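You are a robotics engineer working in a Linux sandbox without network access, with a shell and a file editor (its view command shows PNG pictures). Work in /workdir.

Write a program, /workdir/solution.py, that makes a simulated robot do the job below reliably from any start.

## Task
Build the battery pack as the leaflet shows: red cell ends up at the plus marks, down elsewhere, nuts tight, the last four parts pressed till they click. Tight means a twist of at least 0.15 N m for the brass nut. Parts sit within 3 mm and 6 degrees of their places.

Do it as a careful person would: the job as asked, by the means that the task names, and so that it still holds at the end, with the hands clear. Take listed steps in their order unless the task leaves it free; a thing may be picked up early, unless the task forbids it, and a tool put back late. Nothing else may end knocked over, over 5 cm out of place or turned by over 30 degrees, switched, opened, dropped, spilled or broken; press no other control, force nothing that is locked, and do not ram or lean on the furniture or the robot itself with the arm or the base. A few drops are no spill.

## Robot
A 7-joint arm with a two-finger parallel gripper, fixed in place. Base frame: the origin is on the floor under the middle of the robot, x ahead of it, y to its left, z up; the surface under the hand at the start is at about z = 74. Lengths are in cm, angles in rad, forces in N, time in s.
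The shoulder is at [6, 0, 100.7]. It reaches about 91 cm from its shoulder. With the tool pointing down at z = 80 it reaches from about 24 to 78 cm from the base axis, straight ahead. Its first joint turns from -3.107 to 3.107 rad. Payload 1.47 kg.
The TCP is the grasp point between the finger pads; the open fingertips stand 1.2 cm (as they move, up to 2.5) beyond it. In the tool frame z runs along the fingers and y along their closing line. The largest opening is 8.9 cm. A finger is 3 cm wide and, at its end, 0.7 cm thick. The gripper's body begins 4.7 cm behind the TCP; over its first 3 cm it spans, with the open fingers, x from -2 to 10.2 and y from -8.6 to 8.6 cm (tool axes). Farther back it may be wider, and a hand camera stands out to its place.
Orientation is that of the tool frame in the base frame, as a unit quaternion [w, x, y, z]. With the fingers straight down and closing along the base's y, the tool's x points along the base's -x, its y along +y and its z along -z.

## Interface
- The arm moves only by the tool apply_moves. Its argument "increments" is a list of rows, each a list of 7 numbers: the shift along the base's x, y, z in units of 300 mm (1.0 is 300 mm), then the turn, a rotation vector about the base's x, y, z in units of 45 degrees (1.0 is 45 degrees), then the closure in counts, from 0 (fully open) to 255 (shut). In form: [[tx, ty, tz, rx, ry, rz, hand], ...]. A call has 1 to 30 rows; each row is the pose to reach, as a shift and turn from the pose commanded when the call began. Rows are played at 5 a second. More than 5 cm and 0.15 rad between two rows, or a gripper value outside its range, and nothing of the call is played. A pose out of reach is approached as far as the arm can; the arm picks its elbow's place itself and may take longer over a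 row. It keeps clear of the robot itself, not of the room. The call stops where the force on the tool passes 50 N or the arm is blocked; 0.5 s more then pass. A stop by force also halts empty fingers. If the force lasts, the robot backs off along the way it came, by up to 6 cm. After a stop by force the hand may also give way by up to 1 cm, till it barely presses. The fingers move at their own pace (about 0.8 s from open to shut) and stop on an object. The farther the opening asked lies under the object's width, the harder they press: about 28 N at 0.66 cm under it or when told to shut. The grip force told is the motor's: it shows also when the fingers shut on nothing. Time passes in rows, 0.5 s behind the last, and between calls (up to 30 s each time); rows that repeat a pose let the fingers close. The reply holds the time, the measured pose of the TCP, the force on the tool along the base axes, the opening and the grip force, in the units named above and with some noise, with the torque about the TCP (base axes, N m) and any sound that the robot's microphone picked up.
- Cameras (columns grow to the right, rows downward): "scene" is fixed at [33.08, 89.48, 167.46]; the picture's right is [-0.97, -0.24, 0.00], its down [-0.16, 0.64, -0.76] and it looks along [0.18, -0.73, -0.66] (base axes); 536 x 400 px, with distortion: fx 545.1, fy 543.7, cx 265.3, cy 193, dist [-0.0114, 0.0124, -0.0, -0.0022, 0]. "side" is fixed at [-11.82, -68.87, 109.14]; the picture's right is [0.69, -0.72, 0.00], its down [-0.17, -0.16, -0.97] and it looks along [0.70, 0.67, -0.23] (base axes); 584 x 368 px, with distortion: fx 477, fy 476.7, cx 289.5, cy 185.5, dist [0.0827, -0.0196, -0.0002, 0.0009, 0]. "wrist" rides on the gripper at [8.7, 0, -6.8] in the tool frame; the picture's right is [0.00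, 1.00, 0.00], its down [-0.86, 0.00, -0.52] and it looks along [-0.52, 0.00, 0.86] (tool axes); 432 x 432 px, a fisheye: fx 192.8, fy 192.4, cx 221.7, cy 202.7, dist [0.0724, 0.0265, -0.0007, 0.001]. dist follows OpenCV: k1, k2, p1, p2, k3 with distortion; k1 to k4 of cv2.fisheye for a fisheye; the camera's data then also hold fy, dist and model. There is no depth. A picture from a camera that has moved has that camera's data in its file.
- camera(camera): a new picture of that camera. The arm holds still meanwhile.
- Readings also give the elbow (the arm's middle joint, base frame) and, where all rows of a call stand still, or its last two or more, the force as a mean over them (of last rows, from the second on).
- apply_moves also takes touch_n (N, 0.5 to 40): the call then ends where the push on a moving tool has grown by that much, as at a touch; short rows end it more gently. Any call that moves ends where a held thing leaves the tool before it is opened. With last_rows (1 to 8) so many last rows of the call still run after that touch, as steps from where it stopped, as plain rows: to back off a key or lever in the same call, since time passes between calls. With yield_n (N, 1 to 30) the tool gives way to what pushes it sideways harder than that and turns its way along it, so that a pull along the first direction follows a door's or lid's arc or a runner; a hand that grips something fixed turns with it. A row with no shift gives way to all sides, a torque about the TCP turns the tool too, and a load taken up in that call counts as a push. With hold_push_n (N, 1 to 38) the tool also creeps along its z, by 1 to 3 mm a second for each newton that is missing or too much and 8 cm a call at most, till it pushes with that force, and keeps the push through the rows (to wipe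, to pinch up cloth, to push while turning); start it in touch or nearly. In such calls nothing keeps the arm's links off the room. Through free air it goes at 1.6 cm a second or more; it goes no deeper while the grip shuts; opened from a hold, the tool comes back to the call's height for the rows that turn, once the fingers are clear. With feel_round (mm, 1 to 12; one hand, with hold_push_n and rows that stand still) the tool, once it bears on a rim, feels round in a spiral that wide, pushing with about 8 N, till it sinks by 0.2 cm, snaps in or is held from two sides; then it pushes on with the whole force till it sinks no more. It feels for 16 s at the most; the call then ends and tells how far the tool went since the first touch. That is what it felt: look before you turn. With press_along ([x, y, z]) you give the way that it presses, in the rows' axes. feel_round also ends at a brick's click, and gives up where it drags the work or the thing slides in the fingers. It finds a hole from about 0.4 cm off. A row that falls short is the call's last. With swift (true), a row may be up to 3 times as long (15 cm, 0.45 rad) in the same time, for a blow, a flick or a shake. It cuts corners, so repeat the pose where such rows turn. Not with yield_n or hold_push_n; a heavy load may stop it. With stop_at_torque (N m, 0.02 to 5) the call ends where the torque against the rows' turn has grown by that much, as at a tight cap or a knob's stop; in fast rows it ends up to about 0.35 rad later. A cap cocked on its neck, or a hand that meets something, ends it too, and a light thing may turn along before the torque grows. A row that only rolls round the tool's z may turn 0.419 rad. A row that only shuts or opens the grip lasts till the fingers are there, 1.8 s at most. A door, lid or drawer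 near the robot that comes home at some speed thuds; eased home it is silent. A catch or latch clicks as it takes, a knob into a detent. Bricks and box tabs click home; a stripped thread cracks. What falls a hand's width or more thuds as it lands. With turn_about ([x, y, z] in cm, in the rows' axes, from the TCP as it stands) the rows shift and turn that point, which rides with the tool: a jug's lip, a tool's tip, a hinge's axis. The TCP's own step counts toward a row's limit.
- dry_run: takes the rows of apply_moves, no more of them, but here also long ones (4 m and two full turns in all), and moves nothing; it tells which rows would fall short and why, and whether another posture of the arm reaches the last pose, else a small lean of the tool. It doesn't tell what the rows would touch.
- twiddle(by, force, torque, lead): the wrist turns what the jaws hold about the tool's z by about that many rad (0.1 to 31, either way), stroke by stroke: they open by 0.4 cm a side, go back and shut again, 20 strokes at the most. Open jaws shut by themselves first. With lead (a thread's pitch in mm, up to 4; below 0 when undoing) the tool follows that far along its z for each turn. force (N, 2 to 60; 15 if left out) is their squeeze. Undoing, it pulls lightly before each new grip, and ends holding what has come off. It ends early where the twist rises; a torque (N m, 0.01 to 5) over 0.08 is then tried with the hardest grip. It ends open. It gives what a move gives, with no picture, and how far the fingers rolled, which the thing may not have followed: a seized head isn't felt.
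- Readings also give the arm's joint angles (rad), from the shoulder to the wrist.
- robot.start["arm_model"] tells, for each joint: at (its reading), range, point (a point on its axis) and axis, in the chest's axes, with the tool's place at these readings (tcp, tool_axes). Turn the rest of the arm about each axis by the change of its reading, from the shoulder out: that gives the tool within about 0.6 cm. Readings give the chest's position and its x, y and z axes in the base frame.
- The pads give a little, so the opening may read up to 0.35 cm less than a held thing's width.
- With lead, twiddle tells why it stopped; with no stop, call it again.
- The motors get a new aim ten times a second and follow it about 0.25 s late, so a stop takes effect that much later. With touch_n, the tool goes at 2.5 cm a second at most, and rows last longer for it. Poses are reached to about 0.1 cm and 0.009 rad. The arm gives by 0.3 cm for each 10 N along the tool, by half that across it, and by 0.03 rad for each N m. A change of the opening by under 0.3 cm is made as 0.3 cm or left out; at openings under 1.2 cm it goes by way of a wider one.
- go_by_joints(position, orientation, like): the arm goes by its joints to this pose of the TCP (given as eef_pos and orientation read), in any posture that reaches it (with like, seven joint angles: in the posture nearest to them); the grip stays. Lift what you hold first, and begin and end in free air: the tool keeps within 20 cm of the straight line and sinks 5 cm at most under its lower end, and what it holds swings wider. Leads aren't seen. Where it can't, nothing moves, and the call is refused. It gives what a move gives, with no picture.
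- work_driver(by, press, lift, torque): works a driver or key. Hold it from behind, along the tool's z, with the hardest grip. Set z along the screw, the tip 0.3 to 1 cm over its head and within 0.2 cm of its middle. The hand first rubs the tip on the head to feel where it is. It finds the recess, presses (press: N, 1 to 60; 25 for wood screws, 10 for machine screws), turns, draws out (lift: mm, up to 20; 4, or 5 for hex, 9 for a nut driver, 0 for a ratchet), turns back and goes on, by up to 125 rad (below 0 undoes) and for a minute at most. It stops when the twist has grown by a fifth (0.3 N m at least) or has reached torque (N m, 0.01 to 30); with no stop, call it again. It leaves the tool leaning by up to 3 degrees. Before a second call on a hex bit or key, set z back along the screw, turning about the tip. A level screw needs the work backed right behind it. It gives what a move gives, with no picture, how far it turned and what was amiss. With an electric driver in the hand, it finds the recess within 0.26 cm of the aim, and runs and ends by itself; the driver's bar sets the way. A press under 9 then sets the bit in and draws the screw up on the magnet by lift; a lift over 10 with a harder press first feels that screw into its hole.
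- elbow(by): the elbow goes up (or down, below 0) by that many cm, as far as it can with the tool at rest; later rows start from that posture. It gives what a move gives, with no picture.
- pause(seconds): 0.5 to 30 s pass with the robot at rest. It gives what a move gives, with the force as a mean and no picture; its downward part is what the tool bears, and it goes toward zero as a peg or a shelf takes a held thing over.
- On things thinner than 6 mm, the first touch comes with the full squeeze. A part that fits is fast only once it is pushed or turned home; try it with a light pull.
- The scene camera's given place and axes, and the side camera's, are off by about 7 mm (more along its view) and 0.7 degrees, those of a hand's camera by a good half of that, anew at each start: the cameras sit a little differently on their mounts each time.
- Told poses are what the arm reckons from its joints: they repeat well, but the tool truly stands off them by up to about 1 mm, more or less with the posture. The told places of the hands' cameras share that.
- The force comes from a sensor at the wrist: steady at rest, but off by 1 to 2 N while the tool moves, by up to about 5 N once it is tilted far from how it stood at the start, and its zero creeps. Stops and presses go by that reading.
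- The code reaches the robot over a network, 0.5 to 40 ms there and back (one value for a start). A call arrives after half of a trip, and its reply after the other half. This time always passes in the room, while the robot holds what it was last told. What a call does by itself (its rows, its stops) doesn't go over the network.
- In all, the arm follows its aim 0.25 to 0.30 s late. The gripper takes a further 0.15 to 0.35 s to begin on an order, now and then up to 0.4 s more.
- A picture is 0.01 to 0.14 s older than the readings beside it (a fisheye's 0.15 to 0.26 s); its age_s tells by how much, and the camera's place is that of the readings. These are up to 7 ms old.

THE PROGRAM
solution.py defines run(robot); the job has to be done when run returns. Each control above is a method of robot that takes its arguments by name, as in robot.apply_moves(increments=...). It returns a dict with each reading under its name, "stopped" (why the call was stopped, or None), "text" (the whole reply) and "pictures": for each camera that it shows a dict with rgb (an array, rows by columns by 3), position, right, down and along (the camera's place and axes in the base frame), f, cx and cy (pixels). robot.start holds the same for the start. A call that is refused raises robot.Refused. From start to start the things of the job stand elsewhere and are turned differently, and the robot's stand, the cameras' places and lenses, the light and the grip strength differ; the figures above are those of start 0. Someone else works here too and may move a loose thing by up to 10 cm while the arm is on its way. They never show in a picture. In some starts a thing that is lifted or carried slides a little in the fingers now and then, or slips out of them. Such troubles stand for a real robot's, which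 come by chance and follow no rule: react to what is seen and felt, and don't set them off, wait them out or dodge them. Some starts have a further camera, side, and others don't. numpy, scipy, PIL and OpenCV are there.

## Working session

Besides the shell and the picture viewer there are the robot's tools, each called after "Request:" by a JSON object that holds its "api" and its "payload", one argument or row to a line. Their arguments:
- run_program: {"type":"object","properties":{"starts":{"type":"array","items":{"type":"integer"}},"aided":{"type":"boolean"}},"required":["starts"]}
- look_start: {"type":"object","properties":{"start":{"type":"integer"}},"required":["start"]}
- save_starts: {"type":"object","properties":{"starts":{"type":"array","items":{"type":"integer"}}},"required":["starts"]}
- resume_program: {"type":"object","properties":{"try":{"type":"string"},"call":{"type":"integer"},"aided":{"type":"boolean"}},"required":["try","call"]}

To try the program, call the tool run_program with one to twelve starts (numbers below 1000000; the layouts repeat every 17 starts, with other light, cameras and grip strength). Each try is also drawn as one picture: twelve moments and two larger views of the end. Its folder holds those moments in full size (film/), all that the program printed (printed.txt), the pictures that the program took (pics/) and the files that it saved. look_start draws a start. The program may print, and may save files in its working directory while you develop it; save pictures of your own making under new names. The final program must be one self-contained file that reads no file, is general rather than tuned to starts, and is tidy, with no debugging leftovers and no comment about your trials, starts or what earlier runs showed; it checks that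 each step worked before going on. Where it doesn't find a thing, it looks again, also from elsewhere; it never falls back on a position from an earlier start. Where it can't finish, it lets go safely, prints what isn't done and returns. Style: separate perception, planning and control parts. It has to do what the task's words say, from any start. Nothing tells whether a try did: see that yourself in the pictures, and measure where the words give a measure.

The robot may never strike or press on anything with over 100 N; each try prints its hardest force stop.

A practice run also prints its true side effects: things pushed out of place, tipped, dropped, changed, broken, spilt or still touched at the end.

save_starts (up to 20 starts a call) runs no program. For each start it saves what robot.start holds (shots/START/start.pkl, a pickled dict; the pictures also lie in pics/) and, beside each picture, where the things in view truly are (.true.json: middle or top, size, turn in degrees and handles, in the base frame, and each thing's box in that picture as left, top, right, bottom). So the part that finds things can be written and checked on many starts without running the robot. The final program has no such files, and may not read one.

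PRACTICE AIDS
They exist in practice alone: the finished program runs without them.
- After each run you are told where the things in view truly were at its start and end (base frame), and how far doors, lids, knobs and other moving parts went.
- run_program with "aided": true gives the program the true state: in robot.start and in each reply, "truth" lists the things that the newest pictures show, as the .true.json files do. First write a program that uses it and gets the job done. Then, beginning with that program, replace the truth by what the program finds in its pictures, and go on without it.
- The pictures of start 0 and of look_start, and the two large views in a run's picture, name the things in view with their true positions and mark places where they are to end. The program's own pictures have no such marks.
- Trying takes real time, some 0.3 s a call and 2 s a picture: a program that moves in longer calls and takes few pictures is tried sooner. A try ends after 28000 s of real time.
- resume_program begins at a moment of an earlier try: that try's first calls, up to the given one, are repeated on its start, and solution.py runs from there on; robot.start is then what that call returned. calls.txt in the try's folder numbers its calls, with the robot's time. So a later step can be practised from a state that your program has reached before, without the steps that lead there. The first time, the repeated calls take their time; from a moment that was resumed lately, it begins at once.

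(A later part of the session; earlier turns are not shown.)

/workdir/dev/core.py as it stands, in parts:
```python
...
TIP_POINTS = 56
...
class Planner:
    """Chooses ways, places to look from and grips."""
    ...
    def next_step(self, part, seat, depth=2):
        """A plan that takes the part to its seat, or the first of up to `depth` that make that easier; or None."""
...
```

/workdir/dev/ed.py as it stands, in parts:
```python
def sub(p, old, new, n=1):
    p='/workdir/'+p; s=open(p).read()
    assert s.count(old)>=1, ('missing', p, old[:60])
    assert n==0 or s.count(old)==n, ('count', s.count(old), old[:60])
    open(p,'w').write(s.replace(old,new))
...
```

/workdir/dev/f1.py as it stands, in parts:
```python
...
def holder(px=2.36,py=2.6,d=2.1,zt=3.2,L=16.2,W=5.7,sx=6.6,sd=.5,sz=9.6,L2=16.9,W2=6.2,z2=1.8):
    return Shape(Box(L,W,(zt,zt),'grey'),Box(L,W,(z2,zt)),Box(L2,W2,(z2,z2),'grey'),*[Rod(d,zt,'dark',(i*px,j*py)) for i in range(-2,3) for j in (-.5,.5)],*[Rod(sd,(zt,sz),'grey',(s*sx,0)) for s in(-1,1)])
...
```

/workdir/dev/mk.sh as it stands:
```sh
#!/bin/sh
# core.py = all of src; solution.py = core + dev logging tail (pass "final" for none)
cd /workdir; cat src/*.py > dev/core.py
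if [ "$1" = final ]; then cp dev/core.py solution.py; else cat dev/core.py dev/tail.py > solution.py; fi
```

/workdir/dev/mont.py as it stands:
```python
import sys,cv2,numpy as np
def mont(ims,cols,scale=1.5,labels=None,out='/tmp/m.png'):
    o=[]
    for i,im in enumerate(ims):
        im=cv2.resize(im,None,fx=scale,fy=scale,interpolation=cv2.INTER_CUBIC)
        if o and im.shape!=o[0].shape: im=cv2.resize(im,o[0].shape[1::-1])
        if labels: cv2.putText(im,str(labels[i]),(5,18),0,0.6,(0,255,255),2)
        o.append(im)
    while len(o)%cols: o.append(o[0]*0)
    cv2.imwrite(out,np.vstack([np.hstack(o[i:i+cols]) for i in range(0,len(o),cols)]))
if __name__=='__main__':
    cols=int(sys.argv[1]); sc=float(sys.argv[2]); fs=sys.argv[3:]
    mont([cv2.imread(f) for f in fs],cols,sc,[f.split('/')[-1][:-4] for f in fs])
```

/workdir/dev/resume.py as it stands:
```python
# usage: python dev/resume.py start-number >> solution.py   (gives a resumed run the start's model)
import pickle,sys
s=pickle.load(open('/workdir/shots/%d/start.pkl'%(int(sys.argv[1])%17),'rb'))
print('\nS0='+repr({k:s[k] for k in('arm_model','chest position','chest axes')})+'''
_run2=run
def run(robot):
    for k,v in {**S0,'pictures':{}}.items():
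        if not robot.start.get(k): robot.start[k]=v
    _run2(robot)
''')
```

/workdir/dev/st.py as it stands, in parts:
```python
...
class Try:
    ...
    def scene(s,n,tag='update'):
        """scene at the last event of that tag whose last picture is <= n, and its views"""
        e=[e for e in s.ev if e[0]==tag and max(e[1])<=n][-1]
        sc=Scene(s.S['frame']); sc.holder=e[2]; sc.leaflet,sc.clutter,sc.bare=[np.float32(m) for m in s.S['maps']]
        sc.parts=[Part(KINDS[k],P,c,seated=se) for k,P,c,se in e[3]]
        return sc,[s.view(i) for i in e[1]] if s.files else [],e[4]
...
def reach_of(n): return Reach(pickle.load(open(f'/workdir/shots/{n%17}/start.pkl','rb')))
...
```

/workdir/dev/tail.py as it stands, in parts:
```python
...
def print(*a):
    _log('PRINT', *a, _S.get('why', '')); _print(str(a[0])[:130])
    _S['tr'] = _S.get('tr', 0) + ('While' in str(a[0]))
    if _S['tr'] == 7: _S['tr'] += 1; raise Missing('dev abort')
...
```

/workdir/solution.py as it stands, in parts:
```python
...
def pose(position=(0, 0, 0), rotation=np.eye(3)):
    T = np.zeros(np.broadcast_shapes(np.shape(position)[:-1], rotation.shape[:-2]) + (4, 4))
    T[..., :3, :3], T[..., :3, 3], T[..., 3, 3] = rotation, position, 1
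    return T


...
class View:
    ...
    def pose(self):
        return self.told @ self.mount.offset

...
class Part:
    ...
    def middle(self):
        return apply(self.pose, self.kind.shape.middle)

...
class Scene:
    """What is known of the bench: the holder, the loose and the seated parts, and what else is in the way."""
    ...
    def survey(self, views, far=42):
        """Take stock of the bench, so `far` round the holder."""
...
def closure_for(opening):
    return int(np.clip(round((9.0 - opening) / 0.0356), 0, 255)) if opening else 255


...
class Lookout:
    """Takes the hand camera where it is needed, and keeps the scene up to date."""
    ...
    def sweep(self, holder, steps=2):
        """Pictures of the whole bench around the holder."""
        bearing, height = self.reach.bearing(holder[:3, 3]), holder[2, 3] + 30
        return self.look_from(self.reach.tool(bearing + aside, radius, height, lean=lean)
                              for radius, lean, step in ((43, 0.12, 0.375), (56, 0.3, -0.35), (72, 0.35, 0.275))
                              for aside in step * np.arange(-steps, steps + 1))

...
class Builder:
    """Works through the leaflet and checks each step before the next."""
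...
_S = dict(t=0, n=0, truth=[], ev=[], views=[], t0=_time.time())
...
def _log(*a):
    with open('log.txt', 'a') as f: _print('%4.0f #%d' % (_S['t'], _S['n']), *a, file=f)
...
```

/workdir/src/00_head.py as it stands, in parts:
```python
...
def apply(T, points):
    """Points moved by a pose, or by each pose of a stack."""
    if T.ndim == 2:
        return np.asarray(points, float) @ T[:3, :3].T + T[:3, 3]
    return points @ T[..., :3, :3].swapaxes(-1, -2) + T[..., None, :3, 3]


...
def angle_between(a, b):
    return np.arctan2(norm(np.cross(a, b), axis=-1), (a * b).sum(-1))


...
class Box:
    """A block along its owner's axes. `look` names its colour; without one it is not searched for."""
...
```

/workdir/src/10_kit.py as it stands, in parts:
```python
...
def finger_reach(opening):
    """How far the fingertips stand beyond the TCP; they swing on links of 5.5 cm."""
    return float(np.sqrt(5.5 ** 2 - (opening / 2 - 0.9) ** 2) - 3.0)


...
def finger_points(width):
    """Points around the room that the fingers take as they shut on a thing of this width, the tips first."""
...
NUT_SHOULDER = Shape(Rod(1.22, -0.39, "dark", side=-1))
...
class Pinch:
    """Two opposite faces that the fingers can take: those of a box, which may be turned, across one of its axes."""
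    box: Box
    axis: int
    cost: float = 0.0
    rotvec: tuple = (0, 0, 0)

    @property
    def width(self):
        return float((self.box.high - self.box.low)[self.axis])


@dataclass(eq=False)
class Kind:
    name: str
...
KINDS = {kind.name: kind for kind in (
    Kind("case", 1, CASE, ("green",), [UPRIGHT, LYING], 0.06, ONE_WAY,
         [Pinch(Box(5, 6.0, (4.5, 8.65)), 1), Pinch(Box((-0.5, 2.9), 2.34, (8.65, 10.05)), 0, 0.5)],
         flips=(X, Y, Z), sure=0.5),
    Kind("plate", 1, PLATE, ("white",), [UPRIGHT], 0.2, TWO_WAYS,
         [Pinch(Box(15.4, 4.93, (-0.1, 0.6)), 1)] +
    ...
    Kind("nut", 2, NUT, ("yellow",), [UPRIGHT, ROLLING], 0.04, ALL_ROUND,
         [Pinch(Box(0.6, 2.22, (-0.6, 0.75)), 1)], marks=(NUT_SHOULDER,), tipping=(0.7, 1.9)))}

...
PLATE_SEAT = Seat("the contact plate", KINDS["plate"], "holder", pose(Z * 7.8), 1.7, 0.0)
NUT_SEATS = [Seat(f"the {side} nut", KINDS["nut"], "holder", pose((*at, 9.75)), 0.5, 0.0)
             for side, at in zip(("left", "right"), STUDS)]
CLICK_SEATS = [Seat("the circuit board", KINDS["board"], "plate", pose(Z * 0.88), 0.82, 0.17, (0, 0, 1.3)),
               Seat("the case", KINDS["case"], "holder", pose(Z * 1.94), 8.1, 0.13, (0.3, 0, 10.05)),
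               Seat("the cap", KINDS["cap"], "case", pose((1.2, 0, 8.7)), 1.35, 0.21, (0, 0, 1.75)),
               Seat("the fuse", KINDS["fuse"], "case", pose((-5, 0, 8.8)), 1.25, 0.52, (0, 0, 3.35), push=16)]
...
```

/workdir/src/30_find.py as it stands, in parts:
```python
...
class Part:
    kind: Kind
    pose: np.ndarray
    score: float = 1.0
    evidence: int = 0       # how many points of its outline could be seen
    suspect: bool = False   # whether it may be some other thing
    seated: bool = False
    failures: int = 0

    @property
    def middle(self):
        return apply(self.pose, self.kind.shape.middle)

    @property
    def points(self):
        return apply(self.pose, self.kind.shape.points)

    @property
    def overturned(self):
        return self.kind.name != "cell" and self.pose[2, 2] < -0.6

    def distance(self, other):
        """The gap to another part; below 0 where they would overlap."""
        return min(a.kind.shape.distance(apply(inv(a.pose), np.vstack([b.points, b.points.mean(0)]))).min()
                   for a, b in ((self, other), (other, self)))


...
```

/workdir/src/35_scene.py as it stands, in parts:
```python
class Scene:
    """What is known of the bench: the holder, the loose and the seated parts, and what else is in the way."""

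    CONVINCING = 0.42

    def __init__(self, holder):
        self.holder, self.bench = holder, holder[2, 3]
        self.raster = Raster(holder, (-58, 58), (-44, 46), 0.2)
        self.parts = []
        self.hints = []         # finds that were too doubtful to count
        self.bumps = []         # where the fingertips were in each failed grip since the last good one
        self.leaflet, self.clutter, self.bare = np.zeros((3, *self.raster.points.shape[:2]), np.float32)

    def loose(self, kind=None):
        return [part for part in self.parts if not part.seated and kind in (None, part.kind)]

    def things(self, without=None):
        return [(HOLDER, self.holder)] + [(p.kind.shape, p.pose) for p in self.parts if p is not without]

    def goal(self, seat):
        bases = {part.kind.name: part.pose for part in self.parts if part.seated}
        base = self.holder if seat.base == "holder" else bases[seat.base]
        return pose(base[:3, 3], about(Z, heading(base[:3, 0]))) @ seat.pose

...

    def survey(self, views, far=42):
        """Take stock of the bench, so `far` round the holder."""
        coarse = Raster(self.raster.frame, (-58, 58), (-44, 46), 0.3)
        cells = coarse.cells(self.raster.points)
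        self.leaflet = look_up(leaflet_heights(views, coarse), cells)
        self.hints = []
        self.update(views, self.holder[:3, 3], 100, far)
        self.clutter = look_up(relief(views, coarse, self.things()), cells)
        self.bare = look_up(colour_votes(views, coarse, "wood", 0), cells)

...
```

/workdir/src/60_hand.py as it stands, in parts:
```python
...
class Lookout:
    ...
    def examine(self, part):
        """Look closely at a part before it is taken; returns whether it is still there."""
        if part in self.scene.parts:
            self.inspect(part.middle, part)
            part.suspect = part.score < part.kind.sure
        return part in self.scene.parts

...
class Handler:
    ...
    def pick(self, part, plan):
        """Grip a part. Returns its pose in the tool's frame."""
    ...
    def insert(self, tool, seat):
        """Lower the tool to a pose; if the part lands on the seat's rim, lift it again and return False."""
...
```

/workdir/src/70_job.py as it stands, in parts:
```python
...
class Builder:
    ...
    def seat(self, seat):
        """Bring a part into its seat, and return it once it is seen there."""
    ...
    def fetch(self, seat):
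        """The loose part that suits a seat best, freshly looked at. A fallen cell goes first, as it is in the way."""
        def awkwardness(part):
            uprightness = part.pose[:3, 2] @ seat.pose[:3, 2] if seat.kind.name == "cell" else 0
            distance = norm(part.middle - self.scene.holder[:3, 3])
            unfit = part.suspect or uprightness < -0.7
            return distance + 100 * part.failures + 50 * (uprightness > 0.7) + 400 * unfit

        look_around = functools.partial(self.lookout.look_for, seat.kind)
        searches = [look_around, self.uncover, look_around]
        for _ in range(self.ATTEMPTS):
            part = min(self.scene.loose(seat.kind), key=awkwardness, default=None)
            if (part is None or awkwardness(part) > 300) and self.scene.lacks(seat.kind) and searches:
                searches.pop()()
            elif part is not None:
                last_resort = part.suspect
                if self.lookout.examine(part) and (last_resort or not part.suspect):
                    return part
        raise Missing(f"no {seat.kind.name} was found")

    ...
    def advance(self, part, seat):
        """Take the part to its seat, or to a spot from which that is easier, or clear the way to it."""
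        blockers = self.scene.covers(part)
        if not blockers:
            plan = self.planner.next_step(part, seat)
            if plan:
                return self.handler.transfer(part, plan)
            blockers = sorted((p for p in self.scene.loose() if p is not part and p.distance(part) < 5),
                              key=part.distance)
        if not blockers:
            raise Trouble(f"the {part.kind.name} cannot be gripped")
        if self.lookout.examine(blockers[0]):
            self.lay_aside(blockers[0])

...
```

View /tmp/m.png

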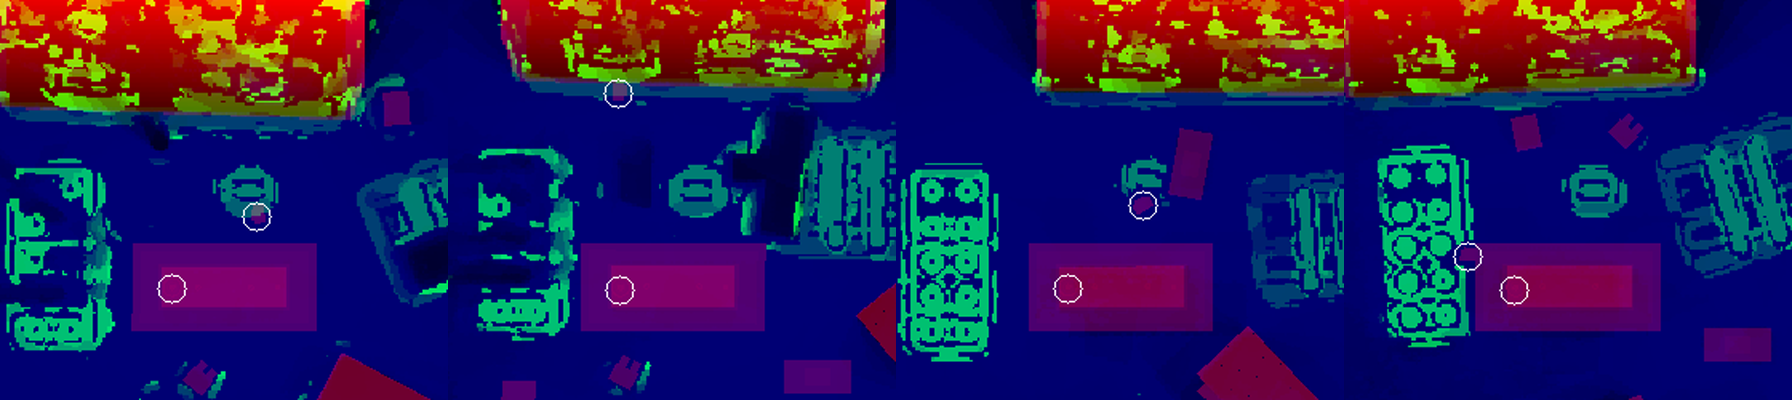

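```bash
cd /workdir
cat > /tmp/e.py <<'E'
import sys; sys.path.insert(0,'dev')
from ed import *
sub('src/10_kit.py','''         [Pinch(Box(0.6, 2.22, (-0.6, 0.75)), 1)], marks=(NUT_SHOULDER,), tipping=(0.7, 1.9)))}''',
'''         [Pinch(Box(0.6, 2.22, (-0.6, 0.75)), 1), Pinch(Box(0.7, (-0.72, 0.75), 0.7), 1, 1.0, X * np.pi / 2)],
         sure=0.78, marks=(NUT_SHOULDER,), tipping=(0.7, 1.9)))}''')
sub('src/30_find.py','''    suspect: bool = False   # whether it may be some other thing
''','''    proof: float = None     # its best score from close by, once it has been examined
''')
sub('src/30_find.py','''    @property
    def overturned(self):''','''    @property
    def suspect(self):
        """Whether it may be some other thing."""
        return self.proof is not None and self.proof < self.kind.sure

    @property
    def overturned(self):''')
sub('src/60_hand.py','''            part.suspect = part.score < part.kind.sure
''','''            part.proof = max(part.proof or 0, part.score)
''')
sub('src/35_scene.py','''    CONVINCING = 0.42
''','''    CONVINCING = 0.42
    WORK_AREA = 41          # how far round the holder the kit is laid out
''')
sub('src/35_scene.py','''    def things(self''','''    def usable(self, kind=None):
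        """The loose parts that may be touched; a doubtful one outside the work area may be somebody else's."""
        return [part for part in self.loose(kind)
                if not part.suspect or norm(part.middle - self.holder[:3, 3]) < self.WORK_AREA]

    def things(self''')
sub('src/35_scene.py','far=42):','far=WORK_AREA + 1):')
sub('src/70_job.py','part = min(self.scene.loose(seat.kind), key=awkwardness','part = min(self.scene.usable(seat.kind), key=awkwardness')
sub('src/70_job.py','''            blockers = sorted((p for p in self.scene.loose() if''','''            blockers = sorted((p for p in self.scene.usable() if''')
E
python /tmp/e.py; sh dev/mk.sh; cat > dev/t_stuck.py <<'E'
import sys; sys.path.insert(0,'/workdir/dev')
from st import *
SE=dict(plate=PLATE_SEAT,nut=NUT_SEATS[1],board=CLICK_SEATS[0],cap=CLICK_SEATS[2],case=CLICK_SEATS[1],fuse=CLICK_SEATS[3])
for arg in sys.argv[1:]:
    name,n,k=arg.split(':'); t=Try(name); sc,_,truth=t.scene(int(n),'after')
    p=min(sc.loose(KINDS[k]),key=lambda p:norm(p.middle-sc.holder[:3,3])); pl=Planner(sc,reach_of(int(name.split('start')[1])))
    for i in range(3):
        t0=time.time(); plan=pl.next_step(p,SE[k]); s='%s %s'%(arg,p)
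        if plan:
            g=inv(p.pose)@plan.pick
            s+=' -> %s c%.1f w%.2f tilt %.0f/%.0f goal t%.0f %s closing %s tip %s'%('seat' if plan.seat else 'stage',plan.cost,plan.width,np.degrees(angle_between(plan.pick[:3,2],-Z)),np.degrees(angle_between((plan.goal@g)[:3,2],-Z)),np.degrees(angle_between(plan.goal[:3,2],Z)),plan.goal[:3,3],plan.pick[:3,1],apply(plan.pick,Z*finger_reach(plan.width))-p.middle)
            sc.bumps.append(apply(plan.pick, finger_points(plan.width)[:TIP_POINTS]))
        print(s,'%.0fs'%(time.time()-t0),flush=True)
        if not plan: break
E
sh dev/par.sh dev/t_stuck.py 050_start156:161:nut 050_start157:184:nut 050_start164:146:nut 050_start172:158:nut; grep "#1[4-7][0-9] " runs/050_start164/log.txt | grep -v unwound | cut -c1-140; sed -n '/^1[1-3][0-9][0-9]\|^[0-9]* 1[1-3]/p' runs/050_start164/calls.txt | awk '$2>1186 && $2<1200'
```

```text
050_start157:184:nut nut[82.15 19.65 75.05] t90 s0.83 -> stage c6.7 w1.47 tilt 22/7 goal t90 [55.15 -3.75 75.05] closing [ 0.03 -1.    0.  ] tip [-0.78 -0.02 -0.42] 138s
050_start156:161:nut nut[ 71.75 -11.04  75.06] t90 s0.85 -> stage c5.8 w1.47 tilt 0/0 goal t90 [50.61 22.38 75.07] closing [ 0.15 -0.99 -0.  ] tip [-0.14 -0.02 -0.35] 144s
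050_start157:184:nut nut[82.15 19.65 75.05] t90 s0.83 -> stage c8.3 w1.47 tilt 22/7 goal t90 [55.15 -3.75 75.05] closing [ 0.03 -1.    0.  ] tip [-0.87 -0.03 -0.22] 162s
050_start156:161:nut nut[ 71.75 -11.04  75.06] t90 s0.85 -> stage c5.8 w1.47 tilt 0/0 goal t90 [50.61 22.38 75.07] closing [ 0.15 -0.99 -0.  ] tip [-0.7  -0.11  0.09] 171s
050_start157:184:nut nut[82.15 19.65 75.05] t90 s0.83 -> stage c10.5 w1.47 tilt 45/15 goal t90 [55.15 -3.75 75.05] closing [ 0.03 -1.    0.  ] tip [0.74 0.02 0.98] 172s
050_start164:146:nut nut[67.95 -9.58 75.06] t90 s0.74 -> stage c2.4 w2.22 tilt 21/35 goal t40 [49.06 25.6  74.96] closing [ 0.5  -0.82 -0.26] tip [-0.05 -0.02 -0.02] 27s
050_start156:161:nut nut[ 71.75 -11.04  75.06] t90 s0.85 -> stage c8.4 w1.47 tilt 15/0 goal t90 [50.61 22.38 75.07] closing [ 0.15 -0.99 -0.  ] tip [0.79 0.12 0.31] 185s
Still running in the background as job /tmp/bash_jobs.1000/d1458f2bdd2d (pid 1998).
```

```bash
cd /workdir; sleep 200; cat /tmp/bash_jobs.1000/d1458f2bdd2d/stdout | tail -n +8 | cut -c1-220; cat /tmp/bash_jobs.1000/d1458f2bdd2d/rc; grep -n "proof\|usable(" src/*.py | cut -c1-120
```

```text
050_start172:158:nut nut[61.66 10.56 75.22] t86 s0.67 -> stage c3.7 w2.22 tilt 32/42 goal t40 [49.1  25.51 74.9 ] closing [ 0.09 -0.85  0.52] tip [-0.99 -0.05  0.08] 84s
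050_start164:146:nut nut[67.95 -9.58 75.06] t90 s0.74 -> stage c4.8 w2.22 tilt 17/42 goal t40 [49.06 25.6  74.96] closing [ 0.5  -0.82 -0.26] tip [-0.85 -0.52  0.  ] 103s
050_start172:158:nut nut[61.66 10.56 75.22] t86 s0.67 -> stage c6.7 w2.22 tilt 32/42 goal t40 [49.1  25.51 74.9 ] closing [ 0.09 -0.85  0.52] tip [-0.99 -0.05  0.08] 103s
050_start164:146:nut nut[67.95 -9.58 75.06] t90 s0.74 -> stage c7.8 w2.22 tilt 17/42 goal t40 [49.06 25.6  74.96] closing [ 0.5  -0.82 -0.26] tip [-0.85 -0.52  0.  ] 123s
050_start172:158:nut nut[61.66 10.56 75.22] t86 s0.67 -> stage c9.7 w2.22 tilt 32/42 goal t40 [49.1  25.51 74.9 ] closing [ 0.09 -0.85  0.52] tip [-0.99 -0.05  0.08] 125s
1188 #140   EVENT thud None [ 59.31 -11.19  89.44] [ 0.4 -0.6  0.4] 2.88
1189 #140   nohold 2.22 0.0 255 [ 59.27 -11.27  89.45]
1192 #140 PRINT While placing the right nut: FAKE slip at [ 59.27 -11.27  89.45]
1210 #143   NEW nut [67.9  -9.6  75.06] t90 err[-0.1   0.1  -0.04] dt0 s0.89
1226 #146   seen nut [67.95 -9.58 75.06] t90 err[-0.05  0.12 -0.04] dt-0 s0.74
1226 #146 STAGE nut c2.7 w2.2 tilt 21/35 to [49.26 25.4  74.96] real 1228
1271 #147   nohold 2.22 3.28 160 [ 67.94 -10.74  78.76]
1272 #147 PRINT While placing the right nut: the fingers did not get hold of the nut
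1303 #153   seen nut [67.95 -9.59 75.06] t90 err[-0.05  0.11 -0.04] dt-0 s0.70
1381 #174 survey cap97 case95 boar84 fuse84 cell86 cell72 cell82 cell72 cell83 cell82 cell67 cell79 cell65 cell81 plat97 nut91 nut76 nut71 h
1416 #177   seen nut [ 51.59 -50.78  75.18] t5 err[-16.41 -41.08   0.08] dt-85 s0.61
595 1186.7 s apply_moves
596 1188.1 s apply_moves
597 1189.3 s apply_moves
598 1190.5 s apply_moves
599 1191.7 s apply_moves
600 1193.1 s apply_moves
601 1194.7 s go_by_joints
602 1197.9 s apply_moves
603 1199.0 s pause
604 1199.0 s camera
0
src/30_find.py:173:    proof: float = None     # its best score from close by, once it has been examined
src/30_find.py:188:        return self.proof is not None and self.proof < self.kind.sure
src/35_scene.py:20:    def usable(self, kind=None):
src/60_hand.py:105:            part.proof = max(part.proof or 0, part.score)
src/70_job.py:52:            part = min(self.scene.usable(seat.kind), key=awkwardness, default=None)
src/70_job.py:82:            blockers = sorted((p for p in self.scene.usable() if p is not part and p.distance(part) < 5
```

```bash
cd /workdir; cat > dev/e31.py <<'E'

_S['tr'] = 2
def _steps(self):
    for p in self.scene.parts:
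        if norm(p.middle[:2] - self.scene.holder[:2, 3]) < 7.5: p.seated = True
    _log([(p.kind.name, p.seated) for p in self.scene.parts])
    for k, c in KINDS.items():
        if k in ('cell', 'plate'): c.count = 0
    return [('nut', functools.partial(self.seat, NUT_SEATS[1]))]
Builder.steps = _steps
E
sh dev/mk.sh; python dev/resume.py 156 >> solution.py; cat dev/e31.py >> solution.py; awk '$2>1313 && $2<1322' runs/050_start156/calls.txt; echo; awk '$2>1528 && $2<1533' runs/050_start157/calls.txt
```

```text
649 1313.9 s apply_moves
650 1315.1 s apply_moves
651 1318.3 s apply_moves
652 1319.3 s pause
653 1319.4 s camera

788 1529.6 s apply_moves
789 1530.7 s pause
790 1530.7 s camera
```

Request:
{"api": "resume_program", "payload": {
  "try": "050_start156",
  "call": 653,
  "aided": true
}}

```text
start 156: the program ran to its end; ended at 1349 s after 19 calls; force stops 0; side effects: none; picture: runs/051_start156/film.png
truly, at the start (base frame, cm): battery cell middle [45.0, 18.7, 77.2], turned -159.0 degrees; battery cell middle [61.7, 12.3, 77.8], turned 90.0 degrees; battery cell middle [66.1, 12.3, 77.8], turned 90.0 degrees; battery cell middle [61.7, 16.7, 77.8], turned 90.0 degrees; battery cell middle [72.2, 26.2, 77.2], turned 175.0 degrees; battery cell middle [80.6, 1.1, 77.2], turned 88.0 degrees; battery cell middle [74.9, 16.7, 77.8], turned 90.0 degrees; battery cell middle [47.8, 1.9, 77.2], turned -165.0 degrees; battery cell middle [70.5, 12.3, 77.8], turned 90.0 degrees; battery cell middle [63.3, 25.7, 77.2], turned 65.0 degrees; contact plate middle [67.4, -36.4, 76.4], turned -68.0 degrees; brass nut middle [75.2, 4.7, 74.7], turned 105.0 degrees; brass nut middle [69.8, 4.3, 74.7], turned 28.0 degrees; circuit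 board middle [81.5, -39.6, 75.2], turned 176.0 degrees; pack case middle [46.0, -26.7, 77.0], turned -118.0 degrees; blade fuse middle [51.3, -4.0, 74.4], turned -128.0 degrees
truly, at the end (base frame, cm): battery cell middle [61.3, -2.3, 78.5], turned -175.0 degrees; battery cell middle [63.8, -4.7, 78.5], turned 35.0 degrees; battery cell middle [63.8, -7.0, 78.5], turned 4.0 degrees; battery cell middle [61.2, -4.7, 78.5], turned 80.0 degrees; battery cell middle [61.2, -11.7, 78.5], turned 99.0 degrees; battery cell middle [63.8, -11.7, 78.5], turned 49.0 degrees; battery cell middle [61.3, -9.4, 78.5], turned 108.0 degrees; battery cell middle [63.8, -2.3, 78.5], turned 131.0 degrees; battery cell middle [63.9, -9.4, 78.5], turned -11.0 degrees; battery cell middle [61.3, -7.1, 78.5], turned 32.0 degrees; contact plate middle [62.5, -7.0, 82.6], turned -90.0 degrees; brass nut middle [71.7, -11.1, 75.1], turned -174.0 degrees; brass nut middle [62.6, -0.4, 83.3], turned 143.0 degrees; circuit board middle [82.0, -39.2, 75.2], turned 174.0 degrees; pack case middle [46.0, -26.7, 77.0], turned -118.0 degrees; blade fuse middle [51.3, -4.0, 74.4], turned -128.0 degrees
Stopped: the holder was not found. Not done: the whole job.
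```

Request:
{"api": "resume_program", "payload": {
  "try": "050_start157",
  "call": 790,
  "aided": true
}}

```text
start 157: the program ran to its end; ended at 1562 s after 21 calls; force stops 0; side effects: none; picture: runs/052_start157/film.png
truly, at the start (base frame, cm): battery cell middle [38.9, 35.4, 77.2], turned 83.0 degrees; battery cell middle [59.0, 30.2, 77.8], turned 90.0 degrees; battery cell middle [63.4, 30.2, 77.8], turned 90.0 degrees; battery cell middle [58.9, 34.6, 77.8], turned 90.0 degrees; battery cell middle [59.3, 43.5, 77.2], turned 53.0 degrees; battery cell middle [72.2, 30.2, 77.8], turned 90.0 degrees; battery cell middle [72.1, 34.6, 77.8], turned 90.0 degrees; battery cell middle [37.3, 19.5, 77.2], turned -90.0 degrees; battery cell middle [67.8, 30.2, 77.8], turned 90.0 degrees; battery cell middle [63.3, 34.6, 77.8], turned 90.0 degrees; contact plate middle [71.6, -0.7, 76.1], turned 172.0 degrees; brass nut middle [70.1, 24.4, 74.7], turned 137.0 degrees; brass nut middle [72.2, 18.7, 74.7], turned 96.0 degrees; circuit board middle [71.5, 17.0, 75.8], turned -1.0 degrees; pack case middle [50.9, -19.2, 77.0], turned 40.0 degrees; blade fuse middle [47.0, 18.9, 74.4], turned -117.0 degrees
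truly, at the end (base frame, cm): battery cell middle [56.3, 13.0, 78.5], turned 50.0 degrees; battery cell middle [58.9, 15.3, 78.5], turned 145.0 degrees; battery cell middle [58.9, 17.7, 78.5], turned 85.0 degrees; battery cell middle [56.3, 15.3, 78.5], turned 56.0 degrees; battery cell middle [56.3, 8.3, 78.5], turned -50.0 degrees; battery cell middle [56.2, 17.7, 78.5], turned 89.0 degrees; battery cell middle [56.2, 10.7, 78.5], turned 85.0 degrees; battery cell middle [58.8, 13.0, 78.5], turned -101.0 degrees; battery cell middle [58.9, 10.6, 78.5], turned 157.0 degrees; battery cell middle [58.9, 8.3, 78.5], turned 140.0 degrees; contact plate middle [57.6, 13.0, 82.6], turned -90.0 degrees; brass nut middle [57.5, 19.6, 83.2], turned 127.0 degrees; brass nut middle [82.1, 19.7, 75.1], turned -178.0 degrees; circuit board middle [46.5, -5.0, 74.6], turned -90.0 degrees; pack case middle [50.9, -19.2, 77.0], turned 40.0 degrees; blade fuse middle [47.0, 18.9, 74.4], turned -117.0 degrees
Stopped: the holder was not found. Not done: the whole job.
```

Request:
{"api": "resume_program", "payload": {
  "try": "050_start164",
  "call": 604,
  "aided": true
}}

```text
start 164: the program ran to its end; ended at 1226 s after 17 calls; force stops 0; side effects: none; picture: runs/053_start164/film.png
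truly, at the start (base frame, cm): battery cell middle [44.5, 12.1, 77.2], turned -24.0 degrees; battery cell middle [56.7, 12.3, 77.8], turned 90.0 degrees; battery cell middle [61.1, 12.3, 77.8], turned 90.0 degrees; battery cell middle [56.7, 16.7, 77.8], turned 90.0 degrees; battery cell middle [55.1, 25.2, 77.2], turned -46.0 degrees; battery cell middle [78.9, -1.9, 77.2], turned -14.0 degrees; battery cell middle [69.9, 16.7, 77.8], turned 90.0 degrees; battery cell middle [44.9, 4.2, 77.2], turned -45.0 degrees; battery cell middle [65.5, 12.3, 77.8], turned 90.0 degrees; battery cell middle [59.4, 26.7, 77.2], turned -163.0 degrees; contact plate middle [63.8, -37.2, 76.2], turned 47.0 degrees; brass nut middle [70.9, 6.3, 74.7], turned -40.0 degrees; brass nut middle [64.3, 0.7, 74.7], turned -154.0 degrees; circuit board middle [73.1, -15.8, 74.6], turned -10.0 degrees; pack case middle [43.2, -25.0, 77.0], turned -137.0 degrees; blade fuse middle [68.3, 24.6, 74.4], turned -172.0 degrees
truly, at the end (base frame, cm): battery cell middle [56.2, -2.3, 78.5], turned -19.0 degrees; battery cell middle [58.8, -4.7, 78.5], turned 12.0 degrees; battery cell middle [58.8, -7.0, 78.5], turned -4.0 degrees; battery cell middle [56.2, -4.7, 78.5], turned 74.0 degrees; battery cell middle [56.2, -7.0, 78.5], turned -84.0 degrees; battery cell middle [58.8, -11.7, 78.5], turned 50.0 degrees; battery cell middle [56.2, -9.4, 78.5], turned 64.0 degrees; battery cell middle [58.8, -2.3, 78.5], turned -120.0 degrees; battery cell middle [58.8, -9.4, 78.5], turned -13.0 degrees; battery cell middle [56.2, -11.7, 78.5], turned 110.0 degrees; contact plate middle [57.6, -7.1, 82.6], turned 90.0 degrees; brass nut middle [68.0, -9.7, 75.1], turned -64.0 degrees; brass nut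 middle [57.6, -0.4, 83.3], turned 127.0 degrees; circuit board middle [73.1, -15.8, 74.6], turned -10.0 degrees; pack case middle [43.2, -25.0, 77.0], turned -137.0 degrees; blade fuse middle [68.3, 24.6, 74.4], turned -172.0 degrees
Stopped: the holder was not found. Not done: the whole job.
```

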